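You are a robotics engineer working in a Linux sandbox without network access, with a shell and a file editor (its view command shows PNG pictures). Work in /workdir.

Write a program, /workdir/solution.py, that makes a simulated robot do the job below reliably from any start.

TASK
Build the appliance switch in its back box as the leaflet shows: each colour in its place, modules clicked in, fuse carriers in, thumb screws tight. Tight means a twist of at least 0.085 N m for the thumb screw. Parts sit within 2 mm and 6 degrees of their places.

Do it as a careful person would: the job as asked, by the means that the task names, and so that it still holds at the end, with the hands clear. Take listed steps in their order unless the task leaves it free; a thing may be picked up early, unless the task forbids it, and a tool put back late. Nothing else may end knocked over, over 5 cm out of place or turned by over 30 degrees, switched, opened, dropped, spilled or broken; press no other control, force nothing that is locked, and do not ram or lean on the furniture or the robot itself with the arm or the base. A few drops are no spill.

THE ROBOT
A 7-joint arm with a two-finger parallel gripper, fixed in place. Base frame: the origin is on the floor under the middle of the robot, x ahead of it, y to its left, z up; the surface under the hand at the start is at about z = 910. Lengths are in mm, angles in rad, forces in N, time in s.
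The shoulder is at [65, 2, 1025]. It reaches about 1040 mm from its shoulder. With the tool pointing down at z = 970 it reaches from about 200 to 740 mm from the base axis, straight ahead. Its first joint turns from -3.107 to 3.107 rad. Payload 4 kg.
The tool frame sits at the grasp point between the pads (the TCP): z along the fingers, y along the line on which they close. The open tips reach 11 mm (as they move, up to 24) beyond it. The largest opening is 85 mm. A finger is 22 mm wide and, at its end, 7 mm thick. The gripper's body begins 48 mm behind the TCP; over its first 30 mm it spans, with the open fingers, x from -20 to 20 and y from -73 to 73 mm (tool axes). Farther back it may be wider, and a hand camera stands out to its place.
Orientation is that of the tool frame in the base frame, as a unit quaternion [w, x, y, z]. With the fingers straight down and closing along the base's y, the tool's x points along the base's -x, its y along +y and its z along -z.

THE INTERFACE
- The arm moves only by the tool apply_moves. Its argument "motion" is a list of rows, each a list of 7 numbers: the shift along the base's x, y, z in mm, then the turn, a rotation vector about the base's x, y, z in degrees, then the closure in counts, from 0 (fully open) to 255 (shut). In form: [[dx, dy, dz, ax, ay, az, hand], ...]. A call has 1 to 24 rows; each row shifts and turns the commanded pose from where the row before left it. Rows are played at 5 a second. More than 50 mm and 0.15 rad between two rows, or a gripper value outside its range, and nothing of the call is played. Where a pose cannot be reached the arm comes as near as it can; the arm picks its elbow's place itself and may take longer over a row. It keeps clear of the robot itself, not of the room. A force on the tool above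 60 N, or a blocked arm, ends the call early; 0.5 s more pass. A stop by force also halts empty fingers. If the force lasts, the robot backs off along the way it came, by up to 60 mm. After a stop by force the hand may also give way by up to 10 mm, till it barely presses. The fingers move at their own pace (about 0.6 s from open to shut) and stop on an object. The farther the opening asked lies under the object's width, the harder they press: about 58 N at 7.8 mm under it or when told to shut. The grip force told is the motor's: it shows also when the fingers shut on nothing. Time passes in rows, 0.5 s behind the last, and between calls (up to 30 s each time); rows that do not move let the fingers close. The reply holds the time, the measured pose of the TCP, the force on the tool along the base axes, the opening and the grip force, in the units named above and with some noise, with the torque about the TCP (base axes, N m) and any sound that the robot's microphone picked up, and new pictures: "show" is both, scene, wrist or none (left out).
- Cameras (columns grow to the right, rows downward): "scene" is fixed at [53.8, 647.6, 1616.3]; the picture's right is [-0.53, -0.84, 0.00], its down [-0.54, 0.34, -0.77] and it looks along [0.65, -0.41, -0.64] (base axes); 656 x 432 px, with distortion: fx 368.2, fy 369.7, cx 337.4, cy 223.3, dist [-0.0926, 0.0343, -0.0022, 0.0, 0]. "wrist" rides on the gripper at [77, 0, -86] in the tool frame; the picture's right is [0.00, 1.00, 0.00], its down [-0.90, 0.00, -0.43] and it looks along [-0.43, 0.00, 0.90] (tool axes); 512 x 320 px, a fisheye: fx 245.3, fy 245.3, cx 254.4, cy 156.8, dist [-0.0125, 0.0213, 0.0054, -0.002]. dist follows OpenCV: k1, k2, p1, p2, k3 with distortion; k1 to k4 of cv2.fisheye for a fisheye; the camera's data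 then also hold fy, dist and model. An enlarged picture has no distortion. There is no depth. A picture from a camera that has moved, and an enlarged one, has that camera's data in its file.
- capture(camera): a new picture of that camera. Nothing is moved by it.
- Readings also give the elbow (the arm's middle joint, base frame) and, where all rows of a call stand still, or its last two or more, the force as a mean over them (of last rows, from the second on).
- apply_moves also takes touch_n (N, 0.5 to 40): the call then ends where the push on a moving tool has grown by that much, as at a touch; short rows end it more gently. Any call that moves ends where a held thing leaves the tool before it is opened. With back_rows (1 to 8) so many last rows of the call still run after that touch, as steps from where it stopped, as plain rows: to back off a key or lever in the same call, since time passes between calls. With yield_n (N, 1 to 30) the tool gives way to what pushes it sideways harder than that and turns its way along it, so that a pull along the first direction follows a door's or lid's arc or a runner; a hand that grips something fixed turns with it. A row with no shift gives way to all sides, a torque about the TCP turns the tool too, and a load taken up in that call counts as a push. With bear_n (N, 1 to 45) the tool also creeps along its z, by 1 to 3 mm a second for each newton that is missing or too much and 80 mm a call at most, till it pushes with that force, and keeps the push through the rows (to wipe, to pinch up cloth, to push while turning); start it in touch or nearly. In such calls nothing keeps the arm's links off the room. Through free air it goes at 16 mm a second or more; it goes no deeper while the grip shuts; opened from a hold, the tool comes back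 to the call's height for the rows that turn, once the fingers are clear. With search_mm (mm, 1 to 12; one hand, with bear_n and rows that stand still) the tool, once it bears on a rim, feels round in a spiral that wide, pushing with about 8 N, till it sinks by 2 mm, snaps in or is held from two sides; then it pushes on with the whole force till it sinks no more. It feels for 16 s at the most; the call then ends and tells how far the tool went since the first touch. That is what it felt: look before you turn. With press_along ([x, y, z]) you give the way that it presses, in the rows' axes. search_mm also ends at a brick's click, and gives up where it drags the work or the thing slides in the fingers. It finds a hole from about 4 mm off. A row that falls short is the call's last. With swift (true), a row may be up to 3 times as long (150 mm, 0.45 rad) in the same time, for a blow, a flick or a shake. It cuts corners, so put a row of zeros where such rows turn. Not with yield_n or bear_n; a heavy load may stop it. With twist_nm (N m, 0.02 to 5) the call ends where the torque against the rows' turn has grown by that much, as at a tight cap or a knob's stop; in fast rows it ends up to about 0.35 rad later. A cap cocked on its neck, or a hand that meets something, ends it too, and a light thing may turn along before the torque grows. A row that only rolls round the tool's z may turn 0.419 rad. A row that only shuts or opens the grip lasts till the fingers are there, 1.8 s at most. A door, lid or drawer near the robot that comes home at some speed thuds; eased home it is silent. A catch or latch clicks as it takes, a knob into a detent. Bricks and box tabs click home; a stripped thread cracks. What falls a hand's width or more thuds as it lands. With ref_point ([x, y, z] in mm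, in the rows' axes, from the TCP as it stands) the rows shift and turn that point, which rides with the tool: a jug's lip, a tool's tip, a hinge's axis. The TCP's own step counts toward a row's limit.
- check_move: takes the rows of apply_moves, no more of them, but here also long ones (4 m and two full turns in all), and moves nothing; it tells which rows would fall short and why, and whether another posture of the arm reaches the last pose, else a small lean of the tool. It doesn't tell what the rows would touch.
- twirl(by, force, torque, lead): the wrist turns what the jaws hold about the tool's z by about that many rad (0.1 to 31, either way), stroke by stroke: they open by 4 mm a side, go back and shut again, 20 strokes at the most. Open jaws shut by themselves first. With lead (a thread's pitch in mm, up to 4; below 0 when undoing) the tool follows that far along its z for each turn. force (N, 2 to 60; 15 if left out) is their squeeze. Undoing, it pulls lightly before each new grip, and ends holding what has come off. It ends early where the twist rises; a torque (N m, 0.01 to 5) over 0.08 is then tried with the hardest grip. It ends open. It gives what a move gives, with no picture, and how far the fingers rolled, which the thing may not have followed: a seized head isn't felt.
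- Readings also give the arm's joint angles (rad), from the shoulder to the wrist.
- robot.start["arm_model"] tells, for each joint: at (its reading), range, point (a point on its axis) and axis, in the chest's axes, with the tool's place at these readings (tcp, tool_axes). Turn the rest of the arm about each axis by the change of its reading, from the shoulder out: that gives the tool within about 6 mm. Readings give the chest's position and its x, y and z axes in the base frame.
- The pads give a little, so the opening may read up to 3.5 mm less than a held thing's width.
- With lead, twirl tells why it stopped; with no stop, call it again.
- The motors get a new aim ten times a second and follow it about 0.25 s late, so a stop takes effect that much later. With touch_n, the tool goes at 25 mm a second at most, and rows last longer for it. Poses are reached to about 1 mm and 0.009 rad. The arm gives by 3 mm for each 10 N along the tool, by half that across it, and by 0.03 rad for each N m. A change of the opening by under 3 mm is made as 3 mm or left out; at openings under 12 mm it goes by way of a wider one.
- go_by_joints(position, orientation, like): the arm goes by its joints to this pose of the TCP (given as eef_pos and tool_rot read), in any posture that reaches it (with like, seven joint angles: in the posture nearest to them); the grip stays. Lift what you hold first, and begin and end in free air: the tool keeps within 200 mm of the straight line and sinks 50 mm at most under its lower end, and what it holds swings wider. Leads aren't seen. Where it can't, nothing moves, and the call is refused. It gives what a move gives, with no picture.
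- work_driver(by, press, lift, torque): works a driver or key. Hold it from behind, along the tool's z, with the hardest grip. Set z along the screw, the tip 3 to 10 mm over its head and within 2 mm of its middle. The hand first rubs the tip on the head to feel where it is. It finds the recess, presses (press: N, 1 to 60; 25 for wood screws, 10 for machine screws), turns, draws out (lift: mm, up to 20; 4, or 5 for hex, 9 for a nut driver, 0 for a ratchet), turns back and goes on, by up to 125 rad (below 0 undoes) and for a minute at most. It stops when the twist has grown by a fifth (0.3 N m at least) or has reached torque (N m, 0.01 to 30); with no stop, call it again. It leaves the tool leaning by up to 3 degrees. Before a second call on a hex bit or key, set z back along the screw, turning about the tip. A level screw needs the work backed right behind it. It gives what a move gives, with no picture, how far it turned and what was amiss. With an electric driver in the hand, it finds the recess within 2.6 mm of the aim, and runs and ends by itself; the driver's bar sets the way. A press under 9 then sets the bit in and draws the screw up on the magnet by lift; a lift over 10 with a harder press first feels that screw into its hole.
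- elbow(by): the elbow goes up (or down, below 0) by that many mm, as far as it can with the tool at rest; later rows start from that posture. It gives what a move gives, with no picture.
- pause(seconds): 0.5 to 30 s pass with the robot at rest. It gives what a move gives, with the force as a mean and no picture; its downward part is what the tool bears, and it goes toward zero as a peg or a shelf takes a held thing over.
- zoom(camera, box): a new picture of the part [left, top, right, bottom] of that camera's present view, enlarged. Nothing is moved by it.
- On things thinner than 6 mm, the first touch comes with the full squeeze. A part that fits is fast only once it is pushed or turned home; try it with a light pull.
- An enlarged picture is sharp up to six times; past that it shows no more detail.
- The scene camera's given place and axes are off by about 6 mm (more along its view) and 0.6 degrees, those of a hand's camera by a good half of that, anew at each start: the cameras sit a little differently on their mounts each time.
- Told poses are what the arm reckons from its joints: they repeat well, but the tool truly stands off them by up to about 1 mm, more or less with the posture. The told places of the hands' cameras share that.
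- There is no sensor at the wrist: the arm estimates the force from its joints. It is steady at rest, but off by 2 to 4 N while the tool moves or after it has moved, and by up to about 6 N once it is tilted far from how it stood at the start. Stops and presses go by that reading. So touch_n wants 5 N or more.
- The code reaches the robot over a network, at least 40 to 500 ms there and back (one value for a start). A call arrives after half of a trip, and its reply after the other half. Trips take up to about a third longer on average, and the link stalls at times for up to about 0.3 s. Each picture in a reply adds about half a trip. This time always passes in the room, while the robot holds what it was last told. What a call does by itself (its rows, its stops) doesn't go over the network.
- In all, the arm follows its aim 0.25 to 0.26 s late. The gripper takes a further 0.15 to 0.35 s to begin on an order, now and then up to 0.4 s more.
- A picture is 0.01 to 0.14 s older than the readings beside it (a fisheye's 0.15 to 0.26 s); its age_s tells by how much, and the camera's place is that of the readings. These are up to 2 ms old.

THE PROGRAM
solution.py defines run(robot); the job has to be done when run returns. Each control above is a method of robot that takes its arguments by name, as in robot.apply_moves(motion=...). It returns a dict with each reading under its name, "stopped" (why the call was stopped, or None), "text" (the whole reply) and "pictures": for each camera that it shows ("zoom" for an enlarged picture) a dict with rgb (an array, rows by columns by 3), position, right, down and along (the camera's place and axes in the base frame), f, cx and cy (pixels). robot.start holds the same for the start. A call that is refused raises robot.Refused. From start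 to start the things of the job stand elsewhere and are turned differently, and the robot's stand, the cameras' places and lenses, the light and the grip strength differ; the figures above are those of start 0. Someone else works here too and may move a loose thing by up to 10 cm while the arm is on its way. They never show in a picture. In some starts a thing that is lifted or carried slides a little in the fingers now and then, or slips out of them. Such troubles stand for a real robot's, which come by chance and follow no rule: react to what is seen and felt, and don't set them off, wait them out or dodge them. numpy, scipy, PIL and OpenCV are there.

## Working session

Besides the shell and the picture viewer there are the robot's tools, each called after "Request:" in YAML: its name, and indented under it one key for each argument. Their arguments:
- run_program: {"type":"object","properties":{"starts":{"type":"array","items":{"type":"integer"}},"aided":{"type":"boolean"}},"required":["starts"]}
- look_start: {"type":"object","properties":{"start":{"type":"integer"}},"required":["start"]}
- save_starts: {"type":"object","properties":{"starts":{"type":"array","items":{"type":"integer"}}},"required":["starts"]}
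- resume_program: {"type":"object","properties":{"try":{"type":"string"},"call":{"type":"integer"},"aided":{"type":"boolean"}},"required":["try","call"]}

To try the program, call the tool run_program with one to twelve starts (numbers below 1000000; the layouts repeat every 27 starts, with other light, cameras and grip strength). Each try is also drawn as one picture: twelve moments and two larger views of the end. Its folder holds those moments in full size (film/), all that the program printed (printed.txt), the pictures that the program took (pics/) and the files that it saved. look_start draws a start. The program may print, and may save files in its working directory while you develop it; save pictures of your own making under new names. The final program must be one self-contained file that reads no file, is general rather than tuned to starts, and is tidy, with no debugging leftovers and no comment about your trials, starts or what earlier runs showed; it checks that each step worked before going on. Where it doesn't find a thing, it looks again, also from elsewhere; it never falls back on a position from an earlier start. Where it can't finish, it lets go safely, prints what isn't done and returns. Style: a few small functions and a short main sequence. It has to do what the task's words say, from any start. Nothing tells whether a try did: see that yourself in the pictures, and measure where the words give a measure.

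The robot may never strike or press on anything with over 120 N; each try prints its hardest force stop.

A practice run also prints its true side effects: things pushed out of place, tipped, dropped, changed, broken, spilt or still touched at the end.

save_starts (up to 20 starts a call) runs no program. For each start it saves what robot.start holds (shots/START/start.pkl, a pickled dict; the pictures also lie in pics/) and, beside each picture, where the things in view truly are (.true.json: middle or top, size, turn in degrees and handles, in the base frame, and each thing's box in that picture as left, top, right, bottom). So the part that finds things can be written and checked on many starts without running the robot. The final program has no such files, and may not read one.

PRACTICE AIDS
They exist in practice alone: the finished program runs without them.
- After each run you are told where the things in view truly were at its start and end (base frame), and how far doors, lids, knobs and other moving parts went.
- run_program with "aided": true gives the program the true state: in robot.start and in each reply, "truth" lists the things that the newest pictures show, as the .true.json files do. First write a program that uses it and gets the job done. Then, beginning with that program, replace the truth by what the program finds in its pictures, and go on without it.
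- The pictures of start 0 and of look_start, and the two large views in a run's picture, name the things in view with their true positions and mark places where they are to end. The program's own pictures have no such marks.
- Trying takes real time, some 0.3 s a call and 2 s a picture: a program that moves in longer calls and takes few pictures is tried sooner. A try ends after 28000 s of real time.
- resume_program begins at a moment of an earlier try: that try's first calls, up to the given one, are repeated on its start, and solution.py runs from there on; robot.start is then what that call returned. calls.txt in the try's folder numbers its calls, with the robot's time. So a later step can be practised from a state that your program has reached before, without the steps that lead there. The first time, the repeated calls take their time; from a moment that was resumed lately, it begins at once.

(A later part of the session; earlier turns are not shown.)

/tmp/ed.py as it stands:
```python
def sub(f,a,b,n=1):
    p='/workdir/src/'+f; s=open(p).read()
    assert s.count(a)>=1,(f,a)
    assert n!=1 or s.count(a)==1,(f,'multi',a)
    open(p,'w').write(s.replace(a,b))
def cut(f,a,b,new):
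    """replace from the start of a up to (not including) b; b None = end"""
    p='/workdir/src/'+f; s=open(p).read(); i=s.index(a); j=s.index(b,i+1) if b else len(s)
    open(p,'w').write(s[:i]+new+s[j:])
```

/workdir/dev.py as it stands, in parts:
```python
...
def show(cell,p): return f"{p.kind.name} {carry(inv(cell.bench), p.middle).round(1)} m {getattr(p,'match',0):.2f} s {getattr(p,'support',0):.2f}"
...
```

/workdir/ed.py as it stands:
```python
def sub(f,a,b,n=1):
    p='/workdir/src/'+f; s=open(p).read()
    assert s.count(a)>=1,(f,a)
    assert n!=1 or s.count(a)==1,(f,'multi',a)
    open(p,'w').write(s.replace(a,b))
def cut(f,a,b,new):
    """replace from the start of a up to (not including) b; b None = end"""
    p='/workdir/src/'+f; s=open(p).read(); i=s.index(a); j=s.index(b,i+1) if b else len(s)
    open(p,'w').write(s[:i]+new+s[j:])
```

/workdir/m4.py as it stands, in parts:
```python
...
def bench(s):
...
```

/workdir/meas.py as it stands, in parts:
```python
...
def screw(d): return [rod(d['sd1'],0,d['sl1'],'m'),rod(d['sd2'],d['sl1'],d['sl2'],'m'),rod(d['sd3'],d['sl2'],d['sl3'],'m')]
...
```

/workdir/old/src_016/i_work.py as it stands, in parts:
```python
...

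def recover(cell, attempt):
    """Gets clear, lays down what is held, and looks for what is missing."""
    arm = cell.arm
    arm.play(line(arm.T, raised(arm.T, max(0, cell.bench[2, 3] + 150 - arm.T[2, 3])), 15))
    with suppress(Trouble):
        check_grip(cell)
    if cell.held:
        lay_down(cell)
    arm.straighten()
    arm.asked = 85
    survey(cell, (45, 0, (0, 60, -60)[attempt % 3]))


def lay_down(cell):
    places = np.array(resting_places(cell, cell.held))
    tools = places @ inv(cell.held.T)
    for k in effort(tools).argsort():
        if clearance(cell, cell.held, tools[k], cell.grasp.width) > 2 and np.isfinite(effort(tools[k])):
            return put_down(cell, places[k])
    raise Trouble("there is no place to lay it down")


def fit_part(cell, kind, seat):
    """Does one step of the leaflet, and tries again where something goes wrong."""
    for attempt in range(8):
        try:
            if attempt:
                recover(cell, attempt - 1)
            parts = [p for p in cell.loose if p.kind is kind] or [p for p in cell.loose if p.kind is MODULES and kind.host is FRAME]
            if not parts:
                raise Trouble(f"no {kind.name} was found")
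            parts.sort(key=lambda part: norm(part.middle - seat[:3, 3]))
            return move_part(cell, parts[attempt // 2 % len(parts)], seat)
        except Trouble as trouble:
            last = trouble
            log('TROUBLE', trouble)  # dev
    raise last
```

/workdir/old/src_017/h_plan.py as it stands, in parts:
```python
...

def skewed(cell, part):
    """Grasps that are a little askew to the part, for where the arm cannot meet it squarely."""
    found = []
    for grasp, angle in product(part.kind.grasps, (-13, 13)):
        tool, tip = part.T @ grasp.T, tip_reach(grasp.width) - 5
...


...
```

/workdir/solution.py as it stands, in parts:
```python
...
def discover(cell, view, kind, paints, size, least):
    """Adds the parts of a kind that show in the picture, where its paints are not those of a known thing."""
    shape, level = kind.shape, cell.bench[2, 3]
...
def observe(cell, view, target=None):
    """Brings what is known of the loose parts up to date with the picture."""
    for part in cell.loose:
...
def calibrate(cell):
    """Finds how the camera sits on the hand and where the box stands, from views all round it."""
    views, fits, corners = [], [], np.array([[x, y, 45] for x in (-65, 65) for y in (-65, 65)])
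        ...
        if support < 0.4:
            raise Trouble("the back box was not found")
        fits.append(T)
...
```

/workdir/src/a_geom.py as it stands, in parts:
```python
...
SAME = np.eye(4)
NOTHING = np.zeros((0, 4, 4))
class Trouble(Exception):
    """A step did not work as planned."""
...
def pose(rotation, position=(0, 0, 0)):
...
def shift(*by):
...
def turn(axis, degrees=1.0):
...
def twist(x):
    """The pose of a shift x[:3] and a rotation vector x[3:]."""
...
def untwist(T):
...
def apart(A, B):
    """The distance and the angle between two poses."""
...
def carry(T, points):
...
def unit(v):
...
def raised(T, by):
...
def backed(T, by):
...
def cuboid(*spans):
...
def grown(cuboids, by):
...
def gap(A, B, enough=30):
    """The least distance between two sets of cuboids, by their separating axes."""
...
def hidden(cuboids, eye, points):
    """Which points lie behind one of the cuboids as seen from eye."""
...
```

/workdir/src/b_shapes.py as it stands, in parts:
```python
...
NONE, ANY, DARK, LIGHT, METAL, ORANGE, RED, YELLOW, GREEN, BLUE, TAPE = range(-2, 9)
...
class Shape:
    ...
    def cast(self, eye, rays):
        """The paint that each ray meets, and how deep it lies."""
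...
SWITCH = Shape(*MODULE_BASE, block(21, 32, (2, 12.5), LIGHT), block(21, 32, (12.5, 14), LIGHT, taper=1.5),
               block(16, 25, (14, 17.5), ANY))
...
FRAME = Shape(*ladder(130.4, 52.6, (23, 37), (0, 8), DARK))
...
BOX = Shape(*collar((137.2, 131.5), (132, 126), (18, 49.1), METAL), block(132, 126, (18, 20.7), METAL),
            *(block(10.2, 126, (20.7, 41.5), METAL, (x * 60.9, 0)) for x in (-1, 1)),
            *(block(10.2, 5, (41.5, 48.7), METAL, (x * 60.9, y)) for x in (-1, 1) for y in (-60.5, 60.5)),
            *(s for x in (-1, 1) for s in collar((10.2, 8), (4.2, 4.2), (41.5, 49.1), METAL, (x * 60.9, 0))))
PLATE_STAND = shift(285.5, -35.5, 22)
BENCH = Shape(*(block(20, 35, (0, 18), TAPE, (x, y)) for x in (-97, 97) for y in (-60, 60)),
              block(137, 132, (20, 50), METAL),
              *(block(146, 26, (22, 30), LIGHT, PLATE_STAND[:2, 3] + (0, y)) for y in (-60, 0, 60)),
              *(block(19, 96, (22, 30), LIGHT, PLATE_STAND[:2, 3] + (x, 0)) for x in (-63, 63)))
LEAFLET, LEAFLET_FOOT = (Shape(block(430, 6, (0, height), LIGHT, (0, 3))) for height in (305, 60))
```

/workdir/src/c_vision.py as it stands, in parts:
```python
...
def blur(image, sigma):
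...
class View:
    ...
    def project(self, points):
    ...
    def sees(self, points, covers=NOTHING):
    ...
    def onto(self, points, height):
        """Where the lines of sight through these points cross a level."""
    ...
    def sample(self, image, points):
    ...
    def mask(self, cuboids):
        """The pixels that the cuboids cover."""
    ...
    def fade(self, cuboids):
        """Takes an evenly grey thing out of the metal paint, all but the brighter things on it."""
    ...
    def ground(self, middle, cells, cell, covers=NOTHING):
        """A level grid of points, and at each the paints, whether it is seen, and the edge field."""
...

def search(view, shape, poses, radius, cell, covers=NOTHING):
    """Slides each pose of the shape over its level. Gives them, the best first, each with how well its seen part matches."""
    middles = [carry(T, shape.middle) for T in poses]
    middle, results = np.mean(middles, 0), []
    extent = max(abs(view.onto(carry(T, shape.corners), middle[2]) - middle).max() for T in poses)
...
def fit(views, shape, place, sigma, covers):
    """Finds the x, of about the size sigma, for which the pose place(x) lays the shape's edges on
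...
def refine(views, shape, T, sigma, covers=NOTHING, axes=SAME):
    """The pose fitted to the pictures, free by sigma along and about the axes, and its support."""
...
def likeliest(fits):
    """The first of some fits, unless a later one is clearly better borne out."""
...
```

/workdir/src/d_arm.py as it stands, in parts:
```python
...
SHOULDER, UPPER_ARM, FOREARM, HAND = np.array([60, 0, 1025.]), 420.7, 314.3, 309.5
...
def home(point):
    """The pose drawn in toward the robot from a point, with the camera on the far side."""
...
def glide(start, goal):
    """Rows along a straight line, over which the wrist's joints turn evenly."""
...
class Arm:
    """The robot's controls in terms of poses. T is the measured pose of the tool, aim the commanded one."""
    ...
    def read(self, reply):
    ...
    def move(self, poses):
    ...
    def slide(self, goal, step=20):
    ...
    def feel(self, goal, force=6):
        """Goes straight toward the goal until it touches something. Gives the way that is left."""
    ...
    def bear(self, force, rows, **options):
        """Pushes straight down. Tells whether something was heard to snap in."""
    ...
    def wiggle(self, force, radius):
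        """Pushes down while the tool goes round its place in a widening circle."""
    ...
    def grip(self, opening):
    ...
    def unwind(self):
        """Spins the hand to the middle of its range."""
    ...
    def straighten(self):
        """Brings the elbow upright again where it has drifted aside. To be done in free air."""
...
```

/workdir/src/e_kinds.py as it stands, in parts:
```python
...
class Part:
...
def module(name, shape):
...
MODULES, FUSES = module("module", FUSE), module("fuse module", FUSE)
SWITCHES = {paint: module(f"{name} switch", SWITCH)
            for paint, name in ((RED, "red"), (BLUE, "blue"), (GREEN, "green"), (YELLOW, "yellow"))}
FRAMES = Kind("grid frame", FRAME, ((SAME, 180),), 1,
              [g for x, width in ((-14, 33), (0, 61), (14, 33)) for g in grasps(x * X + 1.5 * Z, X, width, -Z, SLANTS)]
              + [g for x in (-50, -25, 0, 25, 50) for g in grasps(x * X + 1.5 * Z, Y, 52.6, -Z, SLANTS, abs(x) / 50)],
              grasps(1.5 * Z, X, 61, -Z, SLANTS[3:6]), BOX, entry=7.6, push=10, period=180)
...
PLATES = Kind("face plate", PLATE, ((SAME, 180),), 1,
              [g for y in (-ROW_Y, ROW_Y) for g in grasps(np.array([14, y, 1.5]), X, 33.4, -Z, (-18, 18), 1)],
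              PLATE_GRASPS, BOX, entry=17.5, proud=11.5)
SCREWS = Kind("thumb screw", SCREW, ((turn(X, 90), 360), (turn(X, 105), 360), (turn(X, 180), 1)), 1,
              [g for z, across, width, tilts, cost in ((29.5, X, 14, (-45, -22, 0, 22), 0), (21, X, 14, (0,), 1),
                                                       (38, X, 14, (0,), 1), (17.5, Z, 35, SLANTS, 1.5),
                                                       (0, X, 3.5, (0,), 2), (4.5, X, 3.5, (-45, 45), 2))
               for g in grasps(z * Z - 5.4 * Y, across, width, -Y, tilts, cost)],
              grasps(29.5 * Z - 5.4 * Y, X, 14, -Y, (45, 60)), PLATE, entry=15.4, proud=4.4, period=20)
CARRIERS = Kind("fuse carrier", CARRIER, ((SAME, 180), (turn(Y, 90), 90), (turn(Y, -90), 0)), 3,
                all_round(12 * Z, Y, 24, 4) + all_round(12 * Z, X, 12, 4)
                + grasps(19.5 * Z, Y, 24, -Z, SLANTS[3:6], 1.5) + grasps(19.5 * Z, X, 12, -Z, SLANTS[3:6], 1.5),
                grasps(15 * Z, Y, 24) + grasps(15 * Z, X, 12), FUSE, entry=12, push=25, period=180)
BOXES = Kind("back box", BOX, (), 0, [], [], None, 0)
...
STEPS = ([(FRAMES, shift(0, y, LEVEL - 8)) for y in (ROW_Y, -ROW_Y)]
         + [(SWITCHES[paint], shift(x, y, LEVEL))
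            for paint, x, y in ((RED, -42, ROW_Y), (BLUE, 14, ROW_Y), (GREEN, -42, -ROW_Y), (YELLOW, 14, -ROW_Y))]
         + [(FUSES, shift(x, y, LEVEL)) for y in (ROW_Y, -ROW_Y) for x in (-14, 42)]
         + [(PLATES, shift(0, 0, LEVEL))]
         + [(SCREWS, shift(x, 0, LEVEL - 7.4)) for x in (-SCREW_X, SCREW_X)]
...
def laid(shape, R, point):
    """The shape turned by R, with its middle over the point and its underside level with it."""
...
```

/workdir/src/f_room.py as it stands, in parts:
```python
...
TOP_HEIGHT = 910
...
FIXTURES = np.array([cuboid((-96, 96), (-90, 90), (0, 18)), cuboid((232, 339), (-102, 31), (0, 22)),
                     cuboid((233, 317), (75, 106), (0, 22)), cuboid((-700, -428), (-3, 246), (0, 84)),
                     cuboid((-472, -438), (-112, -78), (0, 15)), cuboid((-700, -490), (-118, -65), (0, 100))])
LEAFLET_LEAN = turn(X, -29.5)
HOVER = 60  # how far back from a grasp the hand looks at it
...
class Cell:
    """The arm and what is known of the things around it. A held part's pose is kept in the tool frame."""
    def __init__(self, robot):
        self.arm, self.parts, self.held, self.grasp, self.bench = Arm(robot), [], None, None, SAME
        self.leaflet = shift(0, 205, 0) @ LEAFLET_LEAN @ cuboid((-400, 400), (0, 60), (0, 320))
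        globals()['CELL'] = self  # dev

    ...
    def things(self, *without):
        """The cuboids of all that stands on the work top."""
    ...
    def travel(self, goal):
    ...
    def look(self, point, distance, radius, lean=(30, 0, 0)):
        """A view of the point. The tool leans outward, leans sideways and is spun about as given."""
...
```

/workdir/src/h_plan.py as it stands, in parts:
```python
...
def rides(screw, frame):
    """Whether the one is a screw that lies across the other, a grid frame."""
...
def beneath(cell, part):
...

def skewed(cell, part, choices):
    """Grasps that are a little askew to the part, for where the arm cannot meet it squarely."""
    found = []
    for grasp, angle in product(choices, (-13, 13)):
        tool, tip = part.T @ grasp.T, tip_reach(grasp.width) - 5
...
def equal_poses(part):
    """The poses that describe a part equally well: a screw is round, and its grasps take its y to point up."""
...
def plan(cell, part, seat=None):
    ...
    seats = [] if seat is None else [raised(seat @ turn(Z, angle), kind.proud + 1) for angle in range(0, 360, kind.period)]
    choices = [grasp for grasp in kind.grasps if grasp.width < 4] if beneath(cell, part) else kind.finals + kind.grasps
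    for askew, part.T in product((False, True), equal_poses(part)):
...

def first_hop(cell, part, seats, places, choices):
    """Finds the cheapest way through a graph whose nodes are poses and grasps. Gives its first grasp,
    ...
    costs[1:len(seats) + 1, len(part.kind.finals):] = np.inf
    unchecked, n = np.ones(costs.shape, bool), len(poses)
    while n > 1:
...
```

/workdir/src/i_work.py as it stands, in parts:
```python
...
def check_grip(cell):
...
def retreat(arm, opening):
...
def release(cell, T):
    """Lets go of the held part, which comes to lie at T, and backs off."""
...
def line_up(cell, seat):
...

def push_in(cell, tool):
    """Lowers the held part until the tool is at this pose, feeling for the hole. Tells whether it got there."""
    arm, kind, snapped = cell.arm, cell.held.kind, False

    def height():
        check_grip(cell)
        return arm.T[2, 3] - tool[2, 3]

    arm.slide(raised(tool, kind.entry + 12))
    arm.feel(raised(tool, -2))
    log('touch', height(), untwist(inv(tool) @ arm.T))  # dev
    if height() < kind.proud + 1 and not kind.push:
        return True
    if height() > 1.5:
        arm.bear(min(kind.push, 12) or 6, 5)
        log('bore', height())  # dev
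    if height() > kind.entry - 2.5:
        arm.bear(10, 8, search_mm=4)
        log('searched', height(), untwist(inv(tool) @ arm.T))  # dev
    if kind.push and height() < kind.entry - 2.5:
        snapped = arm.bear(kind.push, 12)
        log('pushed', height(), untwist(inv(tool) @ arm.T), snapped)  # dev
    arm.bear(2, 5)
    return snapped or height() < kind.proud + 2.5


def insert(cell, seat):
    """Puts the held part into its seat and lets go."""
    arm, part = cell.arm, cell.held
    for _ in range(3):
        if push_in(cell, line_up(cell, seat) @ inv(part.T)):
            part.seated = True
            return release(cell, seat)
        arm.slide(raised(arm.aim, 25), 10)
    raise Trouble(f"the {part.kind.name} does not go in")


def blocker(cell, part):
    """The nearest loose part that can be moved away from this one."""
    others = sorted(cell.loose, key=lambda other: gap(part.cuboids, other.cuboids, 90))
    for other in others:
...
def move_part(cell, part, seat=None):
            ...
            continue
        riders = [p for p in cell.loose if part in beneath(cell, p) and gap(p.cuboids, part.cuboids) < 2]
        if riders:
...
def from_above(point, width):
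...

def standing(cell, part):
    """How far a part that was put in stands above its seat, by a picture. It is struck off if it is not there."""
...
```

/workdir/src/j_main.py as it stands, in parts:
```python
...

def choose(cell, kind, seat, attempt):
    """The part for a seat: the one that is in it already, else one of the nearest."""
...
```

```bash
cd /workdir && python3 - <<'E'
from ed import *
cut('h_plan.py','    choices = [grasp for grasp in kind.grasps if','def first_hop(','''    for askew, T in product((False, True), equal_poses(part)):
        part.T = T
        hop = first_hop(cell, part, seats, places, kind.finals + kind.grasps + (skewed(cell, part) if askew else []))
        if hop:
            return hop


''')
sub('h_plan.py','def skewed(cell, part, choices):','def skewed(cell, part):')
sub('h_plan.py','product(choices, (-13, 13))','product(part.kind.grasps, (-13, 13))')
sub('h_plan.py','''    unchecked, n =''','''    if beneath(cell, part):  # the frame is in the way of all but the shank
        costs[0, [grasp.width > 6 for grasp in choices]] = np.inf
    unchecked, n =''')
sub('e_kinds.py','''SWITCHES = {paint: module(f"{name} switch", SWITCH)
''','''LABELS = {RED: "OVEN", BLUE: "FRIDGE", GREEN: "WASHER", YELLOW: "HOOD"}
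SWITCHES = {paint: module(f"{name} switch", SWITCH)
''')
sub('f_room.py','''self.grasp, self.bench = Arm(robot), [], None, None, SAME
''','''self.grasp, self.bench = Arm(robot), [], None, None, SAME
        self.before = None  # the overview after the last step that was done
''')
E
cat > src/g_sight.py <<'E'
# ---------------------------------------------------------------- finding things

def label_match(view, T, word):
    """How well a rocker at this pose shows the word, read along its y."""
    face = view.sample(view.rgb, carry(T, np.mgrid[-5:5:40j, -11:11:88j, 17.5:18].T[0].swapaxes(0, 1)))
    ink = norm(face - np.median(face, (0, 1)), axis=2)
    text = cv2.putText(np.zeros((60, 260), np.float32), word, (5, 45), cv2.FONT_HERSHEY_SIMPLEX, 1.5, 1, 6)
    crops = []
    for image in (ink, text):
        x, y, width, height = cv2.boundingRect(np.uint8(image >= image.max() / 2))
        crops.append(cv2.resize(image[y:y + height, x:x + width], (48, 10), interpolation=cv2.INTER_AREA).ravel())
    return np.corrcoef(crops)[0, 1]


def identify_module(view, part, covers):
    """Sets a module's kind by the colour of its rocker, and turns its pose so that the label reads right."""
    eye = carry(inv(part.T), view.eye)
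    points = np.stack(np.meshgrid(np.linspace(-7, 7, 8), np.linspace(-11, 11, 8), (15, 16, 17)), -1).reshape(1, -1, 3)
    seen = (SWITCH.cast(eye, points[0] - eye)[0] == ANY) & view.sees(carry(part.T, points[0]), covers)
    if seen.sum() > 10:
        shares = view.sample(view.paints, carry(part.T, points))[0, seen].mean(0)
        paint = max(SWITCHES, key=lambda paint: shares[paint])
        part.kind = SWITCHES[paint] if shares[paint] > 0.12 else FUSES
        part.share = round(float(shares[paint]), 2), int(seen.sum())  # dev
        if part.kind is not FUSES and seen.all() and unit(eye)[2] > 0.7 and norm(eye) < 240:
            matches = [label_match(view, part.T @ turn(Z, angle), LABELS[paint]) for angle in (0, 180)]
            part.share += tuple(np.round(matches, 2).tolist())  # dev
            if matches[1] > max(matches[0] + 0.15, 0.4):
                part.T = part.T @ turn(Z, 180)


def identify_carrier(view, part, covers):
    """Turns a fuse carrier's pose so that its brass contacts are where they show. Tells whether they do."""
    side = np.sign(carry(inv(part.T), view.eye)[0])
    spots = np.array([[(6 * side, y, z) for y in (-9, -8, -7, 7, 8, 9) for z in (1.5, 2.5, 3.5)]])
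    poses = [part.T @ shift(12 * Z) @ turn(X, angle) @ shift(-12 * Z) for angle in range(0, 360, 90)]
    points = np.vstack([carry(T, spots) for T in poses])
    red, green, blue = cv2.split(view.sample(view.rgb, points))
    brass = ((green - blue) / (red - blue + 0.01)).mean(1)
    part.share = brass.round(2).tolist(), round(float(abs(unit(view.eye - part.middle) @ part.T[:3, 0])), 2)  # dev
    facing = abs(unit(view.eye - part.middle) @ part.T[:3, 0]) > 0.35 and view.sees(points, covers).all()
    clear = facing and np.diff(np.sort(brass))[-1] > 0.08
    if clear:
        part.T = poses[brass.argmax()]
    return clear


def identify(view, part, covers):
    if part.kind.host is FRAME:
        identify_module(view, part, covers)
    if part.kind is CARRIERS:
        part.sure = part.sure or identify_carrier(view, part, covers)
    else:
        part.sure = part.sure or part.kind is not MODULES and (part.kind.host is FRAME or norm(view.eye - part.middle) < 240)


def locate(view, part, covers, poses=None):
    """Moves a known part to where the picture shows it, or a new one near one of the poses. Tells whether it is there."""
    shape = part.kind.shape
    T, match = search(view, shape, poses or [part.T], 0.8 * shape.radius if poses else 6, covers)[0]
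    part.match, part.support = match, 0  # dev
    if poses and match < 0.25:
        return False
    sigma = 1.5, 1.5, 0.3, 0.5, 0.5, 2 if shape.radius > 50 else 5
    T, support = likeliest(refine([view], shape, start, sigma, covers) for start in ([T] if poses else [part.T, T]))
    part.support = support  # dev
    if support < (0.55 if match < 0.25 else 0.35):
        return False
    part.T = T
    identify(view, part, covers)
    return True


SIGNS = ((PLATES, (LIGHT,), 60, 0.6), (CARRIERS, (ORANGE,), 5, 0.45), (MODULES, (DARK, LIGHT), 12, 0.8),
         (FRAMES, (DARK,), 18, 0.3), (SCREWS, (METAL,), 5, 0.45))


def on_top(cell, points):
    """Which points are over the part of the work top where things may lie."""
    return (abs(carry(inv(cell.bench), points)[..., :2] - (-25, 110)) < (415, 245)).all(-1)


def discover(cell, view, kind, paints, size, least):
    """Adds the parts of a kind that show in the picture, where its paints are not those of a known thing."""
    shape, level = kind.shape, cell.bench[2, 3]
    grid = view.ground(view.onto(view.eye + view.T[:3, 2], level), 130, 2)[0]
    free = view.sees(grid) & on_top(cell, grid)
    frames = [part for part in cell.loose if kind is SCREWS and part.kind is FRAMES]
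    for frame in frames:
        view.fade(frame.cuboids)
    signs, untried = view.paints[..., paints].max(2), np.ones(free.shape)
    for _ in range(12):
        covers = cell.things(*frames)
        heat = view.sample(signs * (1 - view.mask(grown(covers, 3))), grid)[..., 0] * free
        heat = (blur(heat, size / 3) - (kind is SCREWS) * blur(view.sample(signs, grid)[..., 0], 8) / 2) * untried
        if heat.max() < least:
            break
        seed = grid[np.unravel_index(heat.argmax(), heat.shape)]
        untried *= norm(grid - seed, axis=2) > shape.radius
        poses = [laid(shape, pose(cell.bench[:3, :3]) @ turn(Z, angle - 90) @ rest, view.onto(seed, level + 8) - 8 * Z)
                 for rest, period in kind.rests for angle in range(0, period, 6 if shape.radius > 50 else 15)]
        part = Part(kind, poses[0])
        with suppress(Trouble):
            if locate(view, part, covers, poses) and in_sight(view, part, NOTHING):
                cell.parts.append(part)
                log('  new', show(cell, part))  # dev


def in_sight(view, part, covers):
    return view.sees(carry(part.T, part.kind.shape.corners), covers).mean() > 0.8


def observe(cell, view, target=None):
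    """Brings what is known of the loose parts up to date with the picture."""
    for part in cell.loose:
        covers = grown(cell.things(part, *(p for p in cell.loose if part.kind is SCREWS and p.kind is FRAMES)), -0.3)
        if part is target or in_sight(view, part, covers):
            with suppress(Trouble):
                if not locate(view, part, covers):
                    cell.parts.remove(part)
                log('  seen' if part in cell.parts else '  gone', show(cell, part))  # dev
    for sign in SIGNS:
        if sum(p.kind is sign[0] and p.seated for p in cell.parts) < max(1, sum(kind is sign[0] for kind, _ in STEPS)):
            discover(cell, view, *sign)


def missing(cell):
    """The signs of the shapes of which fewer parts are known than the job needs."""
    def count(kinds, like):
        return sum(kind is like or kind.host is like.host is FRAME for kind in kinds)

    return [sign for sign in SIGNS if count((p.kind for p in cell.parts), sign[0]) < count((k for k, _ in STEPS), sign[0])]


def check_doubts(cell):
    """Looks closely, from several sides, at the parts that are not yet sure."""
    for lean in ((30, 0, 0), (15, 30, 0), (15, -30, 0), (60, 0, 0)):
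        for part in cell.loose:
            if part in cell.parts and not part.sure:
                with suppress(Trouble):
                    observe(cell, cell.look(part.middle, 190, part.kind.shape.radius + 40, lean), part)


def survey(cell, lean=(45, 0, 0), thorough=False):
    """Looks over the work top, nearest places first, until no part is missing. Gives the views."""
    points = [(x, y, 10) for x in (-350, -185, -20, 145, 310) for y in (-30, 175)] + [(270, 290, 10)]
    points, point, views = list(carry(cell.bench, points)), cell.arm.T[:3, 3], []
    while points and (thorough or missing(cell)):
        point = points.pop(norm(np.array(points) - point, axis=1).argmin())
        with suppress(Trouble):
            views.append(cell.look(point, 330, 190, lean))
            observe(cell, views[-1])
        if not thorough and not missing(cell):
            check_doubts(cell)
    check_doubts(cell)
    return views


def overview(cell):
    """The view of the whole box, always from the same place."""
    cell.arm.asked = 85
    return cell.look(carry(cell.bench, 50 * Z), 270, 140, (0, 0, 0))


# ---------------------------------------------------------------- finding what has fallen onto other things

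def strongest(cell, view, sign, news):
    """How strongly the paints of a kind show in the new pixels of a picture, and the point where they do."""
    heat = blur(news * view.paints[..., sign[1]].max(2), min(sign[2], 12) / 1.5 * view.f / 300)
    pixel = np.unravel_index(heat.argmax(), heat.shape)[::-1]
    points = view.eye + np.arange(100, 700)[:, None] * unit(view.T[:3, :3] @ np.r_[pixel - view.centre, view.f])
    return heat.max(), points[hidden(cell.obstacles(), view.eye, points).argmax() - 10]


def lying_poses(cell, view, kind, seed):
    """Poses at any tilt that the picture suggests near the seed, each at the depths where it touches something."""
    shape, random, obstacles = kind.shape, np.random.default_rng(0), cell.obstacles()
    poses = [shift(seed) @ turn(random.normal(size=3), random.uniform(0, 900 / shape.radius)) @ turn(
        Z, random.uniform(0, 360)) @ rest @ shift(-shape.middle) for rest, _ in kind.rests * (1200 // len(kind.rests))]
    for T, _ in search(view, shape, poses, 0.7 * shape.radius, NOTHING)[:12]:
        ray = unit(carry(T, shape.middle) - view.eye)
        for depth in range(-32, 41, 4):
            if -3.5 < gap(shift(depth * ray) @ T @ shape.cuboids, obstacles, 3) < 1.5:
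                yield shift(depth * ray) @ T


def rummage(cell, view, sign, news):
    """Looks for a part that lies anyhow, on or against other things, where a picture shows something new."""
    kind, (heat, seed) = sign[0], strongest(cell, view, sign, news)
    log('rummage', kind.name, heat, carry(inv(cell.bench), seed))  # dev
    if heat < 0.25:
        return
    views = [view] + [cell.look(seed, 200, kind.shape.radius + 35, (15, side, 0)) for side in (30, -30)]
    view.paints *= 0.4 + 0.6 * news[..., None]
    covers, fits, tilt = grown(cell.things(), -1), [], 150 / kind.shape.radius
    for T in lying_poses(cell, view, kind, seed):
        with suppress(Trouble):
            fits.append(refine(views, kind.shape, T, (2, 2, 2, tilt, tilt, tilt), covers))
    fits = [refine(views, kind.shape, T, (1, 1, 1, tilt, tilt, tilt), covers) for T, _ in sorted(fits, key=lambda fit: -fit[1])[:4]]
    T, support = max(fits, key=lambda fit: fit[1], default=(None, 0))
    log('rummaged', [round(float(fit[1]), 2) for fit in fits])  # dev
    if support > 0.45:
        cell.parts.append(Part(kind, T))
        for side_view in views[1:]:
            identify(side_view, cell.parts[-1], covers)
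        log('  fallen', show(cell, cell.parts[-1]))  # dev


def search_box(cell):
    """Looks for missing parts where the box and its board look different than after the last step."""
    board = cell.bench @ FIXTURES[:1] @ shift(Z) @ np.diag([1.05, 1.05, 2, 1])
    for sign in missing(cell):
        view = overview(cell)
        changes = view.changes(cell.before, carry(cell.bench, [(x, y, 55) for x in (-90, 90) for y in (-90, 90)]))
        known = view.mask(grown(np.vstack([NOTHING, *(part.cuboids for part in cell.loose)]), 3))
        rummage(cell, view, sign, changes * view.mask(board) * (1 - known))


def search_clutter(cell, views):
    """Looks for missing parts where the pictures show paints that the known things there do not have."""
    for sign in missing(cell):
        alike = [p.cuboids for p in cell.parts if sign[0] is SCREWS or sign[1][0] in p.kind.shape.paints or p.kind is BOXES]
        known = grown(np.vstack([cell.bench @ FIXTURES[3:], [cell.bench @ cell.leaflet], *alike]), 3)
        top = cell.bench[None] @ cuboid((-430, 385), (-130, 350), (0, 1))
        options = [(view, view.mask(top) * (1 - view.mask(known))) for view in views]
        view, news = max(options, key=lambda option: strongest(cell, option[0], sign, option[1])[0])
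        rummage(cell, view, sign, news)


# ---------------------------------------------------------------- finding the bench

def calibrate(cell):
    """Finds how the camera sits on the hand and where the box stands, from views all round it."""
    views, fits, corners = [], [], np.array([[x, y, 45] for x in (-65, 65) for y in (-65, 65)])
    for lean in ((30, 0, 0), (0, 0, 120), (0, 0, 0), (0, 0, -120), (45, 0, -60)):
        views.append(cell.look(carry(cell.bench, 45 * Z), 210, 110, lean))
        T, support = refine(views[-1:], BOX, fits[0] if fits else cell.bench,
                            (3, 3, 3, 0.3, 0.3, 0.7) if fits else (8, 8, 5, 0.3, 0.3, 1.5))
        log('calib', untwist(inv(cell.bench) @ T), support)  # dev
        if support < 0.4:
            raise Trouble("the back box was not found")
        fits.append(T)
    sigma = np.array([3, 3, 6, 0.4, 0.4, 0.4, 20, 20, 1, 0.01, 0.01, 5])

    def misses(x):
        return np.hstack([x / sigma, *(2 * (
            view.project(carry(view.T @ inv(twist(x[:6])) @ inv(view.T) @ cell.bench @ twist(x[6:]), corners))
            - view.project(carry(T, corners))).ravel() for view, T in zip(views, fits))])

    x = least_squares(misses, 0 * sigma, loss="soft_l1").x
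    log('mount', x, abs(misses(x)[12:]).reshape(len(views), -1).max(1) / 2)  # dev
    cell.arm.camera, cell.bench = cell.arm.camera @ twist(x[:6]), cell.bench @ twist(x[6:])


def place_leaflet(cell):
    """Narrows the room that is kept free for the leaflet to where it stands."""
    poses = [cell.bench @ shift(x, 238, 0) @ turn(Z, angle) @ LEAFLET_LEAN for x in range(-260, 141, 50) for angle in range(-9, 10, 3)]
    for x in (0, -120, 100):
        with suppress(Trouble):
            view = cell.look(carry(cell.bench, (x, 230, 20)), 420, 1000, (45, 0, 0))
            T, support = refine([view], LEAFLET, search(view, LEAFLET_FOOT, poses, 30, NOTHING, 4)[0][0], (4, 4, 0.2, 0.5, 0.5, 1.5))
            log('leaflet', untwist(inv(cell.bench) @ T @ inv(LEAFLET_LEAN)), support)  # dev
            if support > 0.6:
                cell.leaflet = inv(cell.bench) @ T @ cuboid((-222, 222), (-6, 40), (0, 312))
                return


def find_bench(cell):
    """Looks ahead and to the sides until it finds the box and the face plate on its stand."""
    arm = cell.arm
    arm.unwind()
    for pan in (0, -40, 40, -20, 20, -65, 65):
        with suppress(Trouble):
            ahead = SHOULDER * (1, 1, 0) + carry(turn(Z, pan), 430 * X) + TOP_HEIGHT * Z
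            arm.move(glide(arm.aim, home(ahead)) + [home(ahead)] * 2)
            arm.straighten()
            view = arm.view(carry(arm.T @ arm.camera, 400 * Z), 1000)
            cell.bench = search(view, BENCH, [laid(BENCH, turn(Z, pan + angle), ahead) for angle in range(-135, -44, 3)], 330, NOTHING, 3)[0][0]
            support = refine([view], BOX, cell.bench, (6, 6, 3, 0.3, 0.3, 1.5))[1]
            log('lookout', pan, untwist(cell.bench), support)  # dev
            if support > 0.4:
                cell.parts = [Part(BOXES, cell.bench, True)]
                calibrate(cell)
                cell.parts = [Part(BOXES, cell.bench, True), Part(PLATES, cell.bench @ PLATE_STAND, sure=True)]
                return
    raise Trouble("the back box was not found")
E
python3 - <<'E'
from ed import *
sub('c_vision.py','def search(view, shape, poses, radius, cell, covers=NOTHING):','def search(view, shape, poses, radius, covers, cell=None):')
sub('c_vision.py','''    middle, results = np.mean(middles, 0), []''','''    middle, results, cell = np.mean(middles, 0), [], cell or 0.6 + shape.radius / 40''')
# work
cut('i_work.py','def push_in(','def blocker(','''def push_in(cell, tool):
    """Lowers the held part until the tool is at this pose, feeling for the hole. Tells whether it got there."""
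    arm, kind, snapped = cell.arm, cell.held.kind, False

    def height():
        check_grip(cell)
        return arm.T[2, 3] - tool[2, 3]

    arm.slide(raised(tool, kind.entry + 12))
    arm.feel(raised(tool, -2))
    log('touch', height(), untwist(inv(tool) @ arm.T))  # dev
    if height() < kind.proud + 1 and not kind.push:
        return True
    if height() > 1.5:
        arm.bear(min(kind.push, 12) or 6, 5)
        log('bore', height())  # dev
    if height() > kind.entry - 2.5:
        arm.bear(10, 8, search_mm=4)
        log('searched', height(), untwist(inv(tool) @ arm.T))  # dev
    if kind.push and height() < kind.entry - 2.5:
        snapped = arm.bear(kind.push, 12)
        log('pushed', height(), untwist(inv(tool) @ arm.T), snapped)  # dev
    for radius in (1.5, 2.5):
        if kind is SCREWS and kind.proud + 1 < height() < kind.entry - 2.5:  # through the plate, but on the box's lug
            arm.wiggle(6, radius)
            log('wiggled', height(), untwist(inv(tool) @ arm.T))  # dev
    arm.bear(2, 5)
    return snapped or height() < kind.proud + 1.6


def insert(cell, seat):
    """Puts the held part into its seat, brings it to the middle of its play and lets go."""
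    arm, part = cell.arm, cell.held
    for _ in range(3):
        if push_in(cell, line_up(cell, seat) @ inv(part.T)):
            for _ in range(2 * (part.kind.host is FRAME)):
                log('off middle', carry(inv(seat), (arm.T @ part.T)[:3, 3]))  # dev
                arm.slide(shift((seat - arm.T @ part.T)[:3, 3] * (0.7, 0.7, 0)) @ arm.aim)
            log('off middle', carry(inv(seat), (arm.T @ part.T)[:3, 3]))  # dev
            part.seated = True
            return release(cell, seat)
        arm.slide(raised(arm.aim, 25), 10)
    raise Trouble(f"the {part.kind.name} does not go in")


''')
sub('i_work.py','''if part in beneath(cell, p) and gap(p.cuboids, part.cuboids) < 2]''','''if rides(p, part)]''')
cut('i_work.py','def standing(',None,'''def lose(cell, part, why):
    """Strikes off a part that is not as it should be, so that it is looked for anew."""
    cell.parts.remove(part)
    raise Trouble(f"the {part.kind.name} {why}")


def standing(cell, part, view):
    """How far a part that was put in stands above its seat, by a picture."""
    covers = grown(cell.things(part), -0.3)
    T, support = likeliest(refine([view], part.kind.shape, raised(part.T, z), (0.8, 0.8, 2, 1, 1, 0.6), covers) for z in (0, 5, 10, 15))
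    log('stands', part.kind.name, untwist(inv(part.T) @ T), support)  # dev
    if support < 0.45:
        lose(cell, part, "is not in its place")
    return T[2, 3] - part.T[2, 3]


def press_home(cell, part):
    """Presses on the middle of the part's top with the shut fingers, and feels whether it is home."""
    arm, force = cell.arm, part.kind.push or 15
    tool = from_above(carry(part.T, part.kind.shape.corners[:, 2].max() * Z), 0)
    tool = min((pose(part.T[:3, :3], tool[:3, 3]) @ turn(Z, angle) @ turn(X, 180) for angle in range(0, 360, 90)),
               key=lambda T: apart(T, tool)[1])
    arm.asked = 0
    cell.travel(raised(tool, 35))
    arm.feel(raised(tool, -4))
    for radius in (2, 3, 0):
        if arm.T[2, 3] > tool[2, 3] + 1:
            arm.bear(force, 10)
        proud = arm.T[2, 3] - tool[2, 3]
        log('pressed', proud)  # dev
        if proud < 1.8 or not radius:
            break
        arm.wiggle(5, radius)
    arm.slide(raised(arm.aim, HOVER))
    if not -3 < proud < 1.8:
        lose(cell, part, "is not home")


def tighten(cell, screw):
    """Turns a thumb screw that stands in its hole until it is tight at two tries in a row."""
    arm, tool, stops = cell.arm, from_above(carry(screw.T, 30 * Z), 14), 0
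    arm.asked = 32
    cell.travel(backed(tool, 30))
    if arm.feel(tool, 7) < 2:
        arm.grip(8)
    log('screw gripped', arm.opening, untwist(inv(tool) @ arm.T))  # dev
    if abs(arm.opening - 14) > 3:
        retreat(arm, 32)
        lose(cell, screw, "does not stand in its hole")
    arm.wiggle(4, 1)
    arm.bear(2, 3)
    log('screw wiggled', untwist(inv(tool) @ arm.T))  # dev
    for _ in range(7):
        stopped = arm.read(arm.robot.twirl(by=12.5, force=15, torque=0.13, lead=0.8))
        stops, arm.asked = stops + 1 if stopped and "twist" in stopped else 0, arm.opening
        log('twirled', stops, untwist(inv(tool) @ arm.T))  # dev
        if stops == 2:
            break
        if arm.T[2, 3] < tool[2, 3] - 3:
            arm.slide(raised(arm.aim, 3))
    arm.slide(raised(arm.aim, HOVER))
    arm.unwind()
    arm.straighten()
    if stops < 2:
        raise Trouble("the thumb screw does not get tight")


def secure(cell, part):
    """Sees to it that a part that was put in is home, and a screw tight."""
    if part.kind is SCREWS:
        tighten(cell, part)
    view = None if part.kind.proud else overview(cell)
    if not view or standing(cell, part, view) > 1.8:
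        press_home(cell, part)
        view = overview(cell)
    cell.before = view
''')
cut('j_main.py','def choose(',None,'''def recover(cell, attempt):
    """Gets the hand free, and looks for what is missing."""
    get_clear(cell)
    search_box(cell)
    cell.arm.asked = 85
    views = survey(cell, (45, 0, (-60, 0, 60)[attempt % 3]))
    if views:
        search_clutter(cell, views)


def choose(cell, kind, seat, attempt):
    """The part for a seat: the one that is in it already, else one of the nearest."""
    parts = [p for p in cell.parts if p.kind is kind] + [p for p in cell.loose if p.kind is MODULES and kind.host is FRAME]
    for part in parts:
        x, y, z, *tilt, spin = untwist(inv(seat) @ part.T @ shift(0, 0, 0))
        if part.kind is kind and np.hypot(x, y) < 3 and abs(z) < kind.entry - 1 and part.T[2, 2] > 0.97 and (
                abs((spin + kind.period / 2) % kind.period - kind.period / 2) < 10.1 or kind is not SWITCHES.get(None)):
            part.T, part.seated = seat, True
            return part
    parts = sorted((part for part in parts if not part.seated), key=lambda part: (part.kind is not kind, norm((part.T - seat)[:3, 3])))
    if not parts:
        raise Trouble(f"no {kind.name} was found")
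    return parts[attempt // 2 % len(parts)]


def fit_part(cell, kind, seat):
    """Does one step of the leaflet, and tries again where something goes wrong."""
    for attempt in range(ATTEMPTS):
        try:
            if attempt:
                recover(cell, attempt)
            part = choose(cell, kind, seat, attempt)
            if not part.seated:
                move_part(cell, part, seat)
            return secure(cell, part)
        except Exception as trouble:
            log('TROUBLE', trouble, '' if isinstance(trouble, Trouble) else __import__('traceback').format_exc())  # dev
            if attempt == ATTEMPTS - 1:
                raise Trouble(trouble) from trouble


def run(robot):
    cell, steps = Cell(robot), list(STEPS)
    try:
        find_bench(cell)
        place_leaflet(cell)
        survey(cell, thorough=True)
        cell.before = overview(cell)
        while steps:
            fit_part(cell, steps[0][0], cell.bench @ steps[0][1])
            steps.pop(0)
    except Trouble as trouble:
        print(f"Stopped, as {trouble}. Not fitted:", ", ".join(kind.name for kind, _ in steps))
    with suppress(Trouble):
        get_clear(cell)
''')
E
```

```text
(no output)
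```

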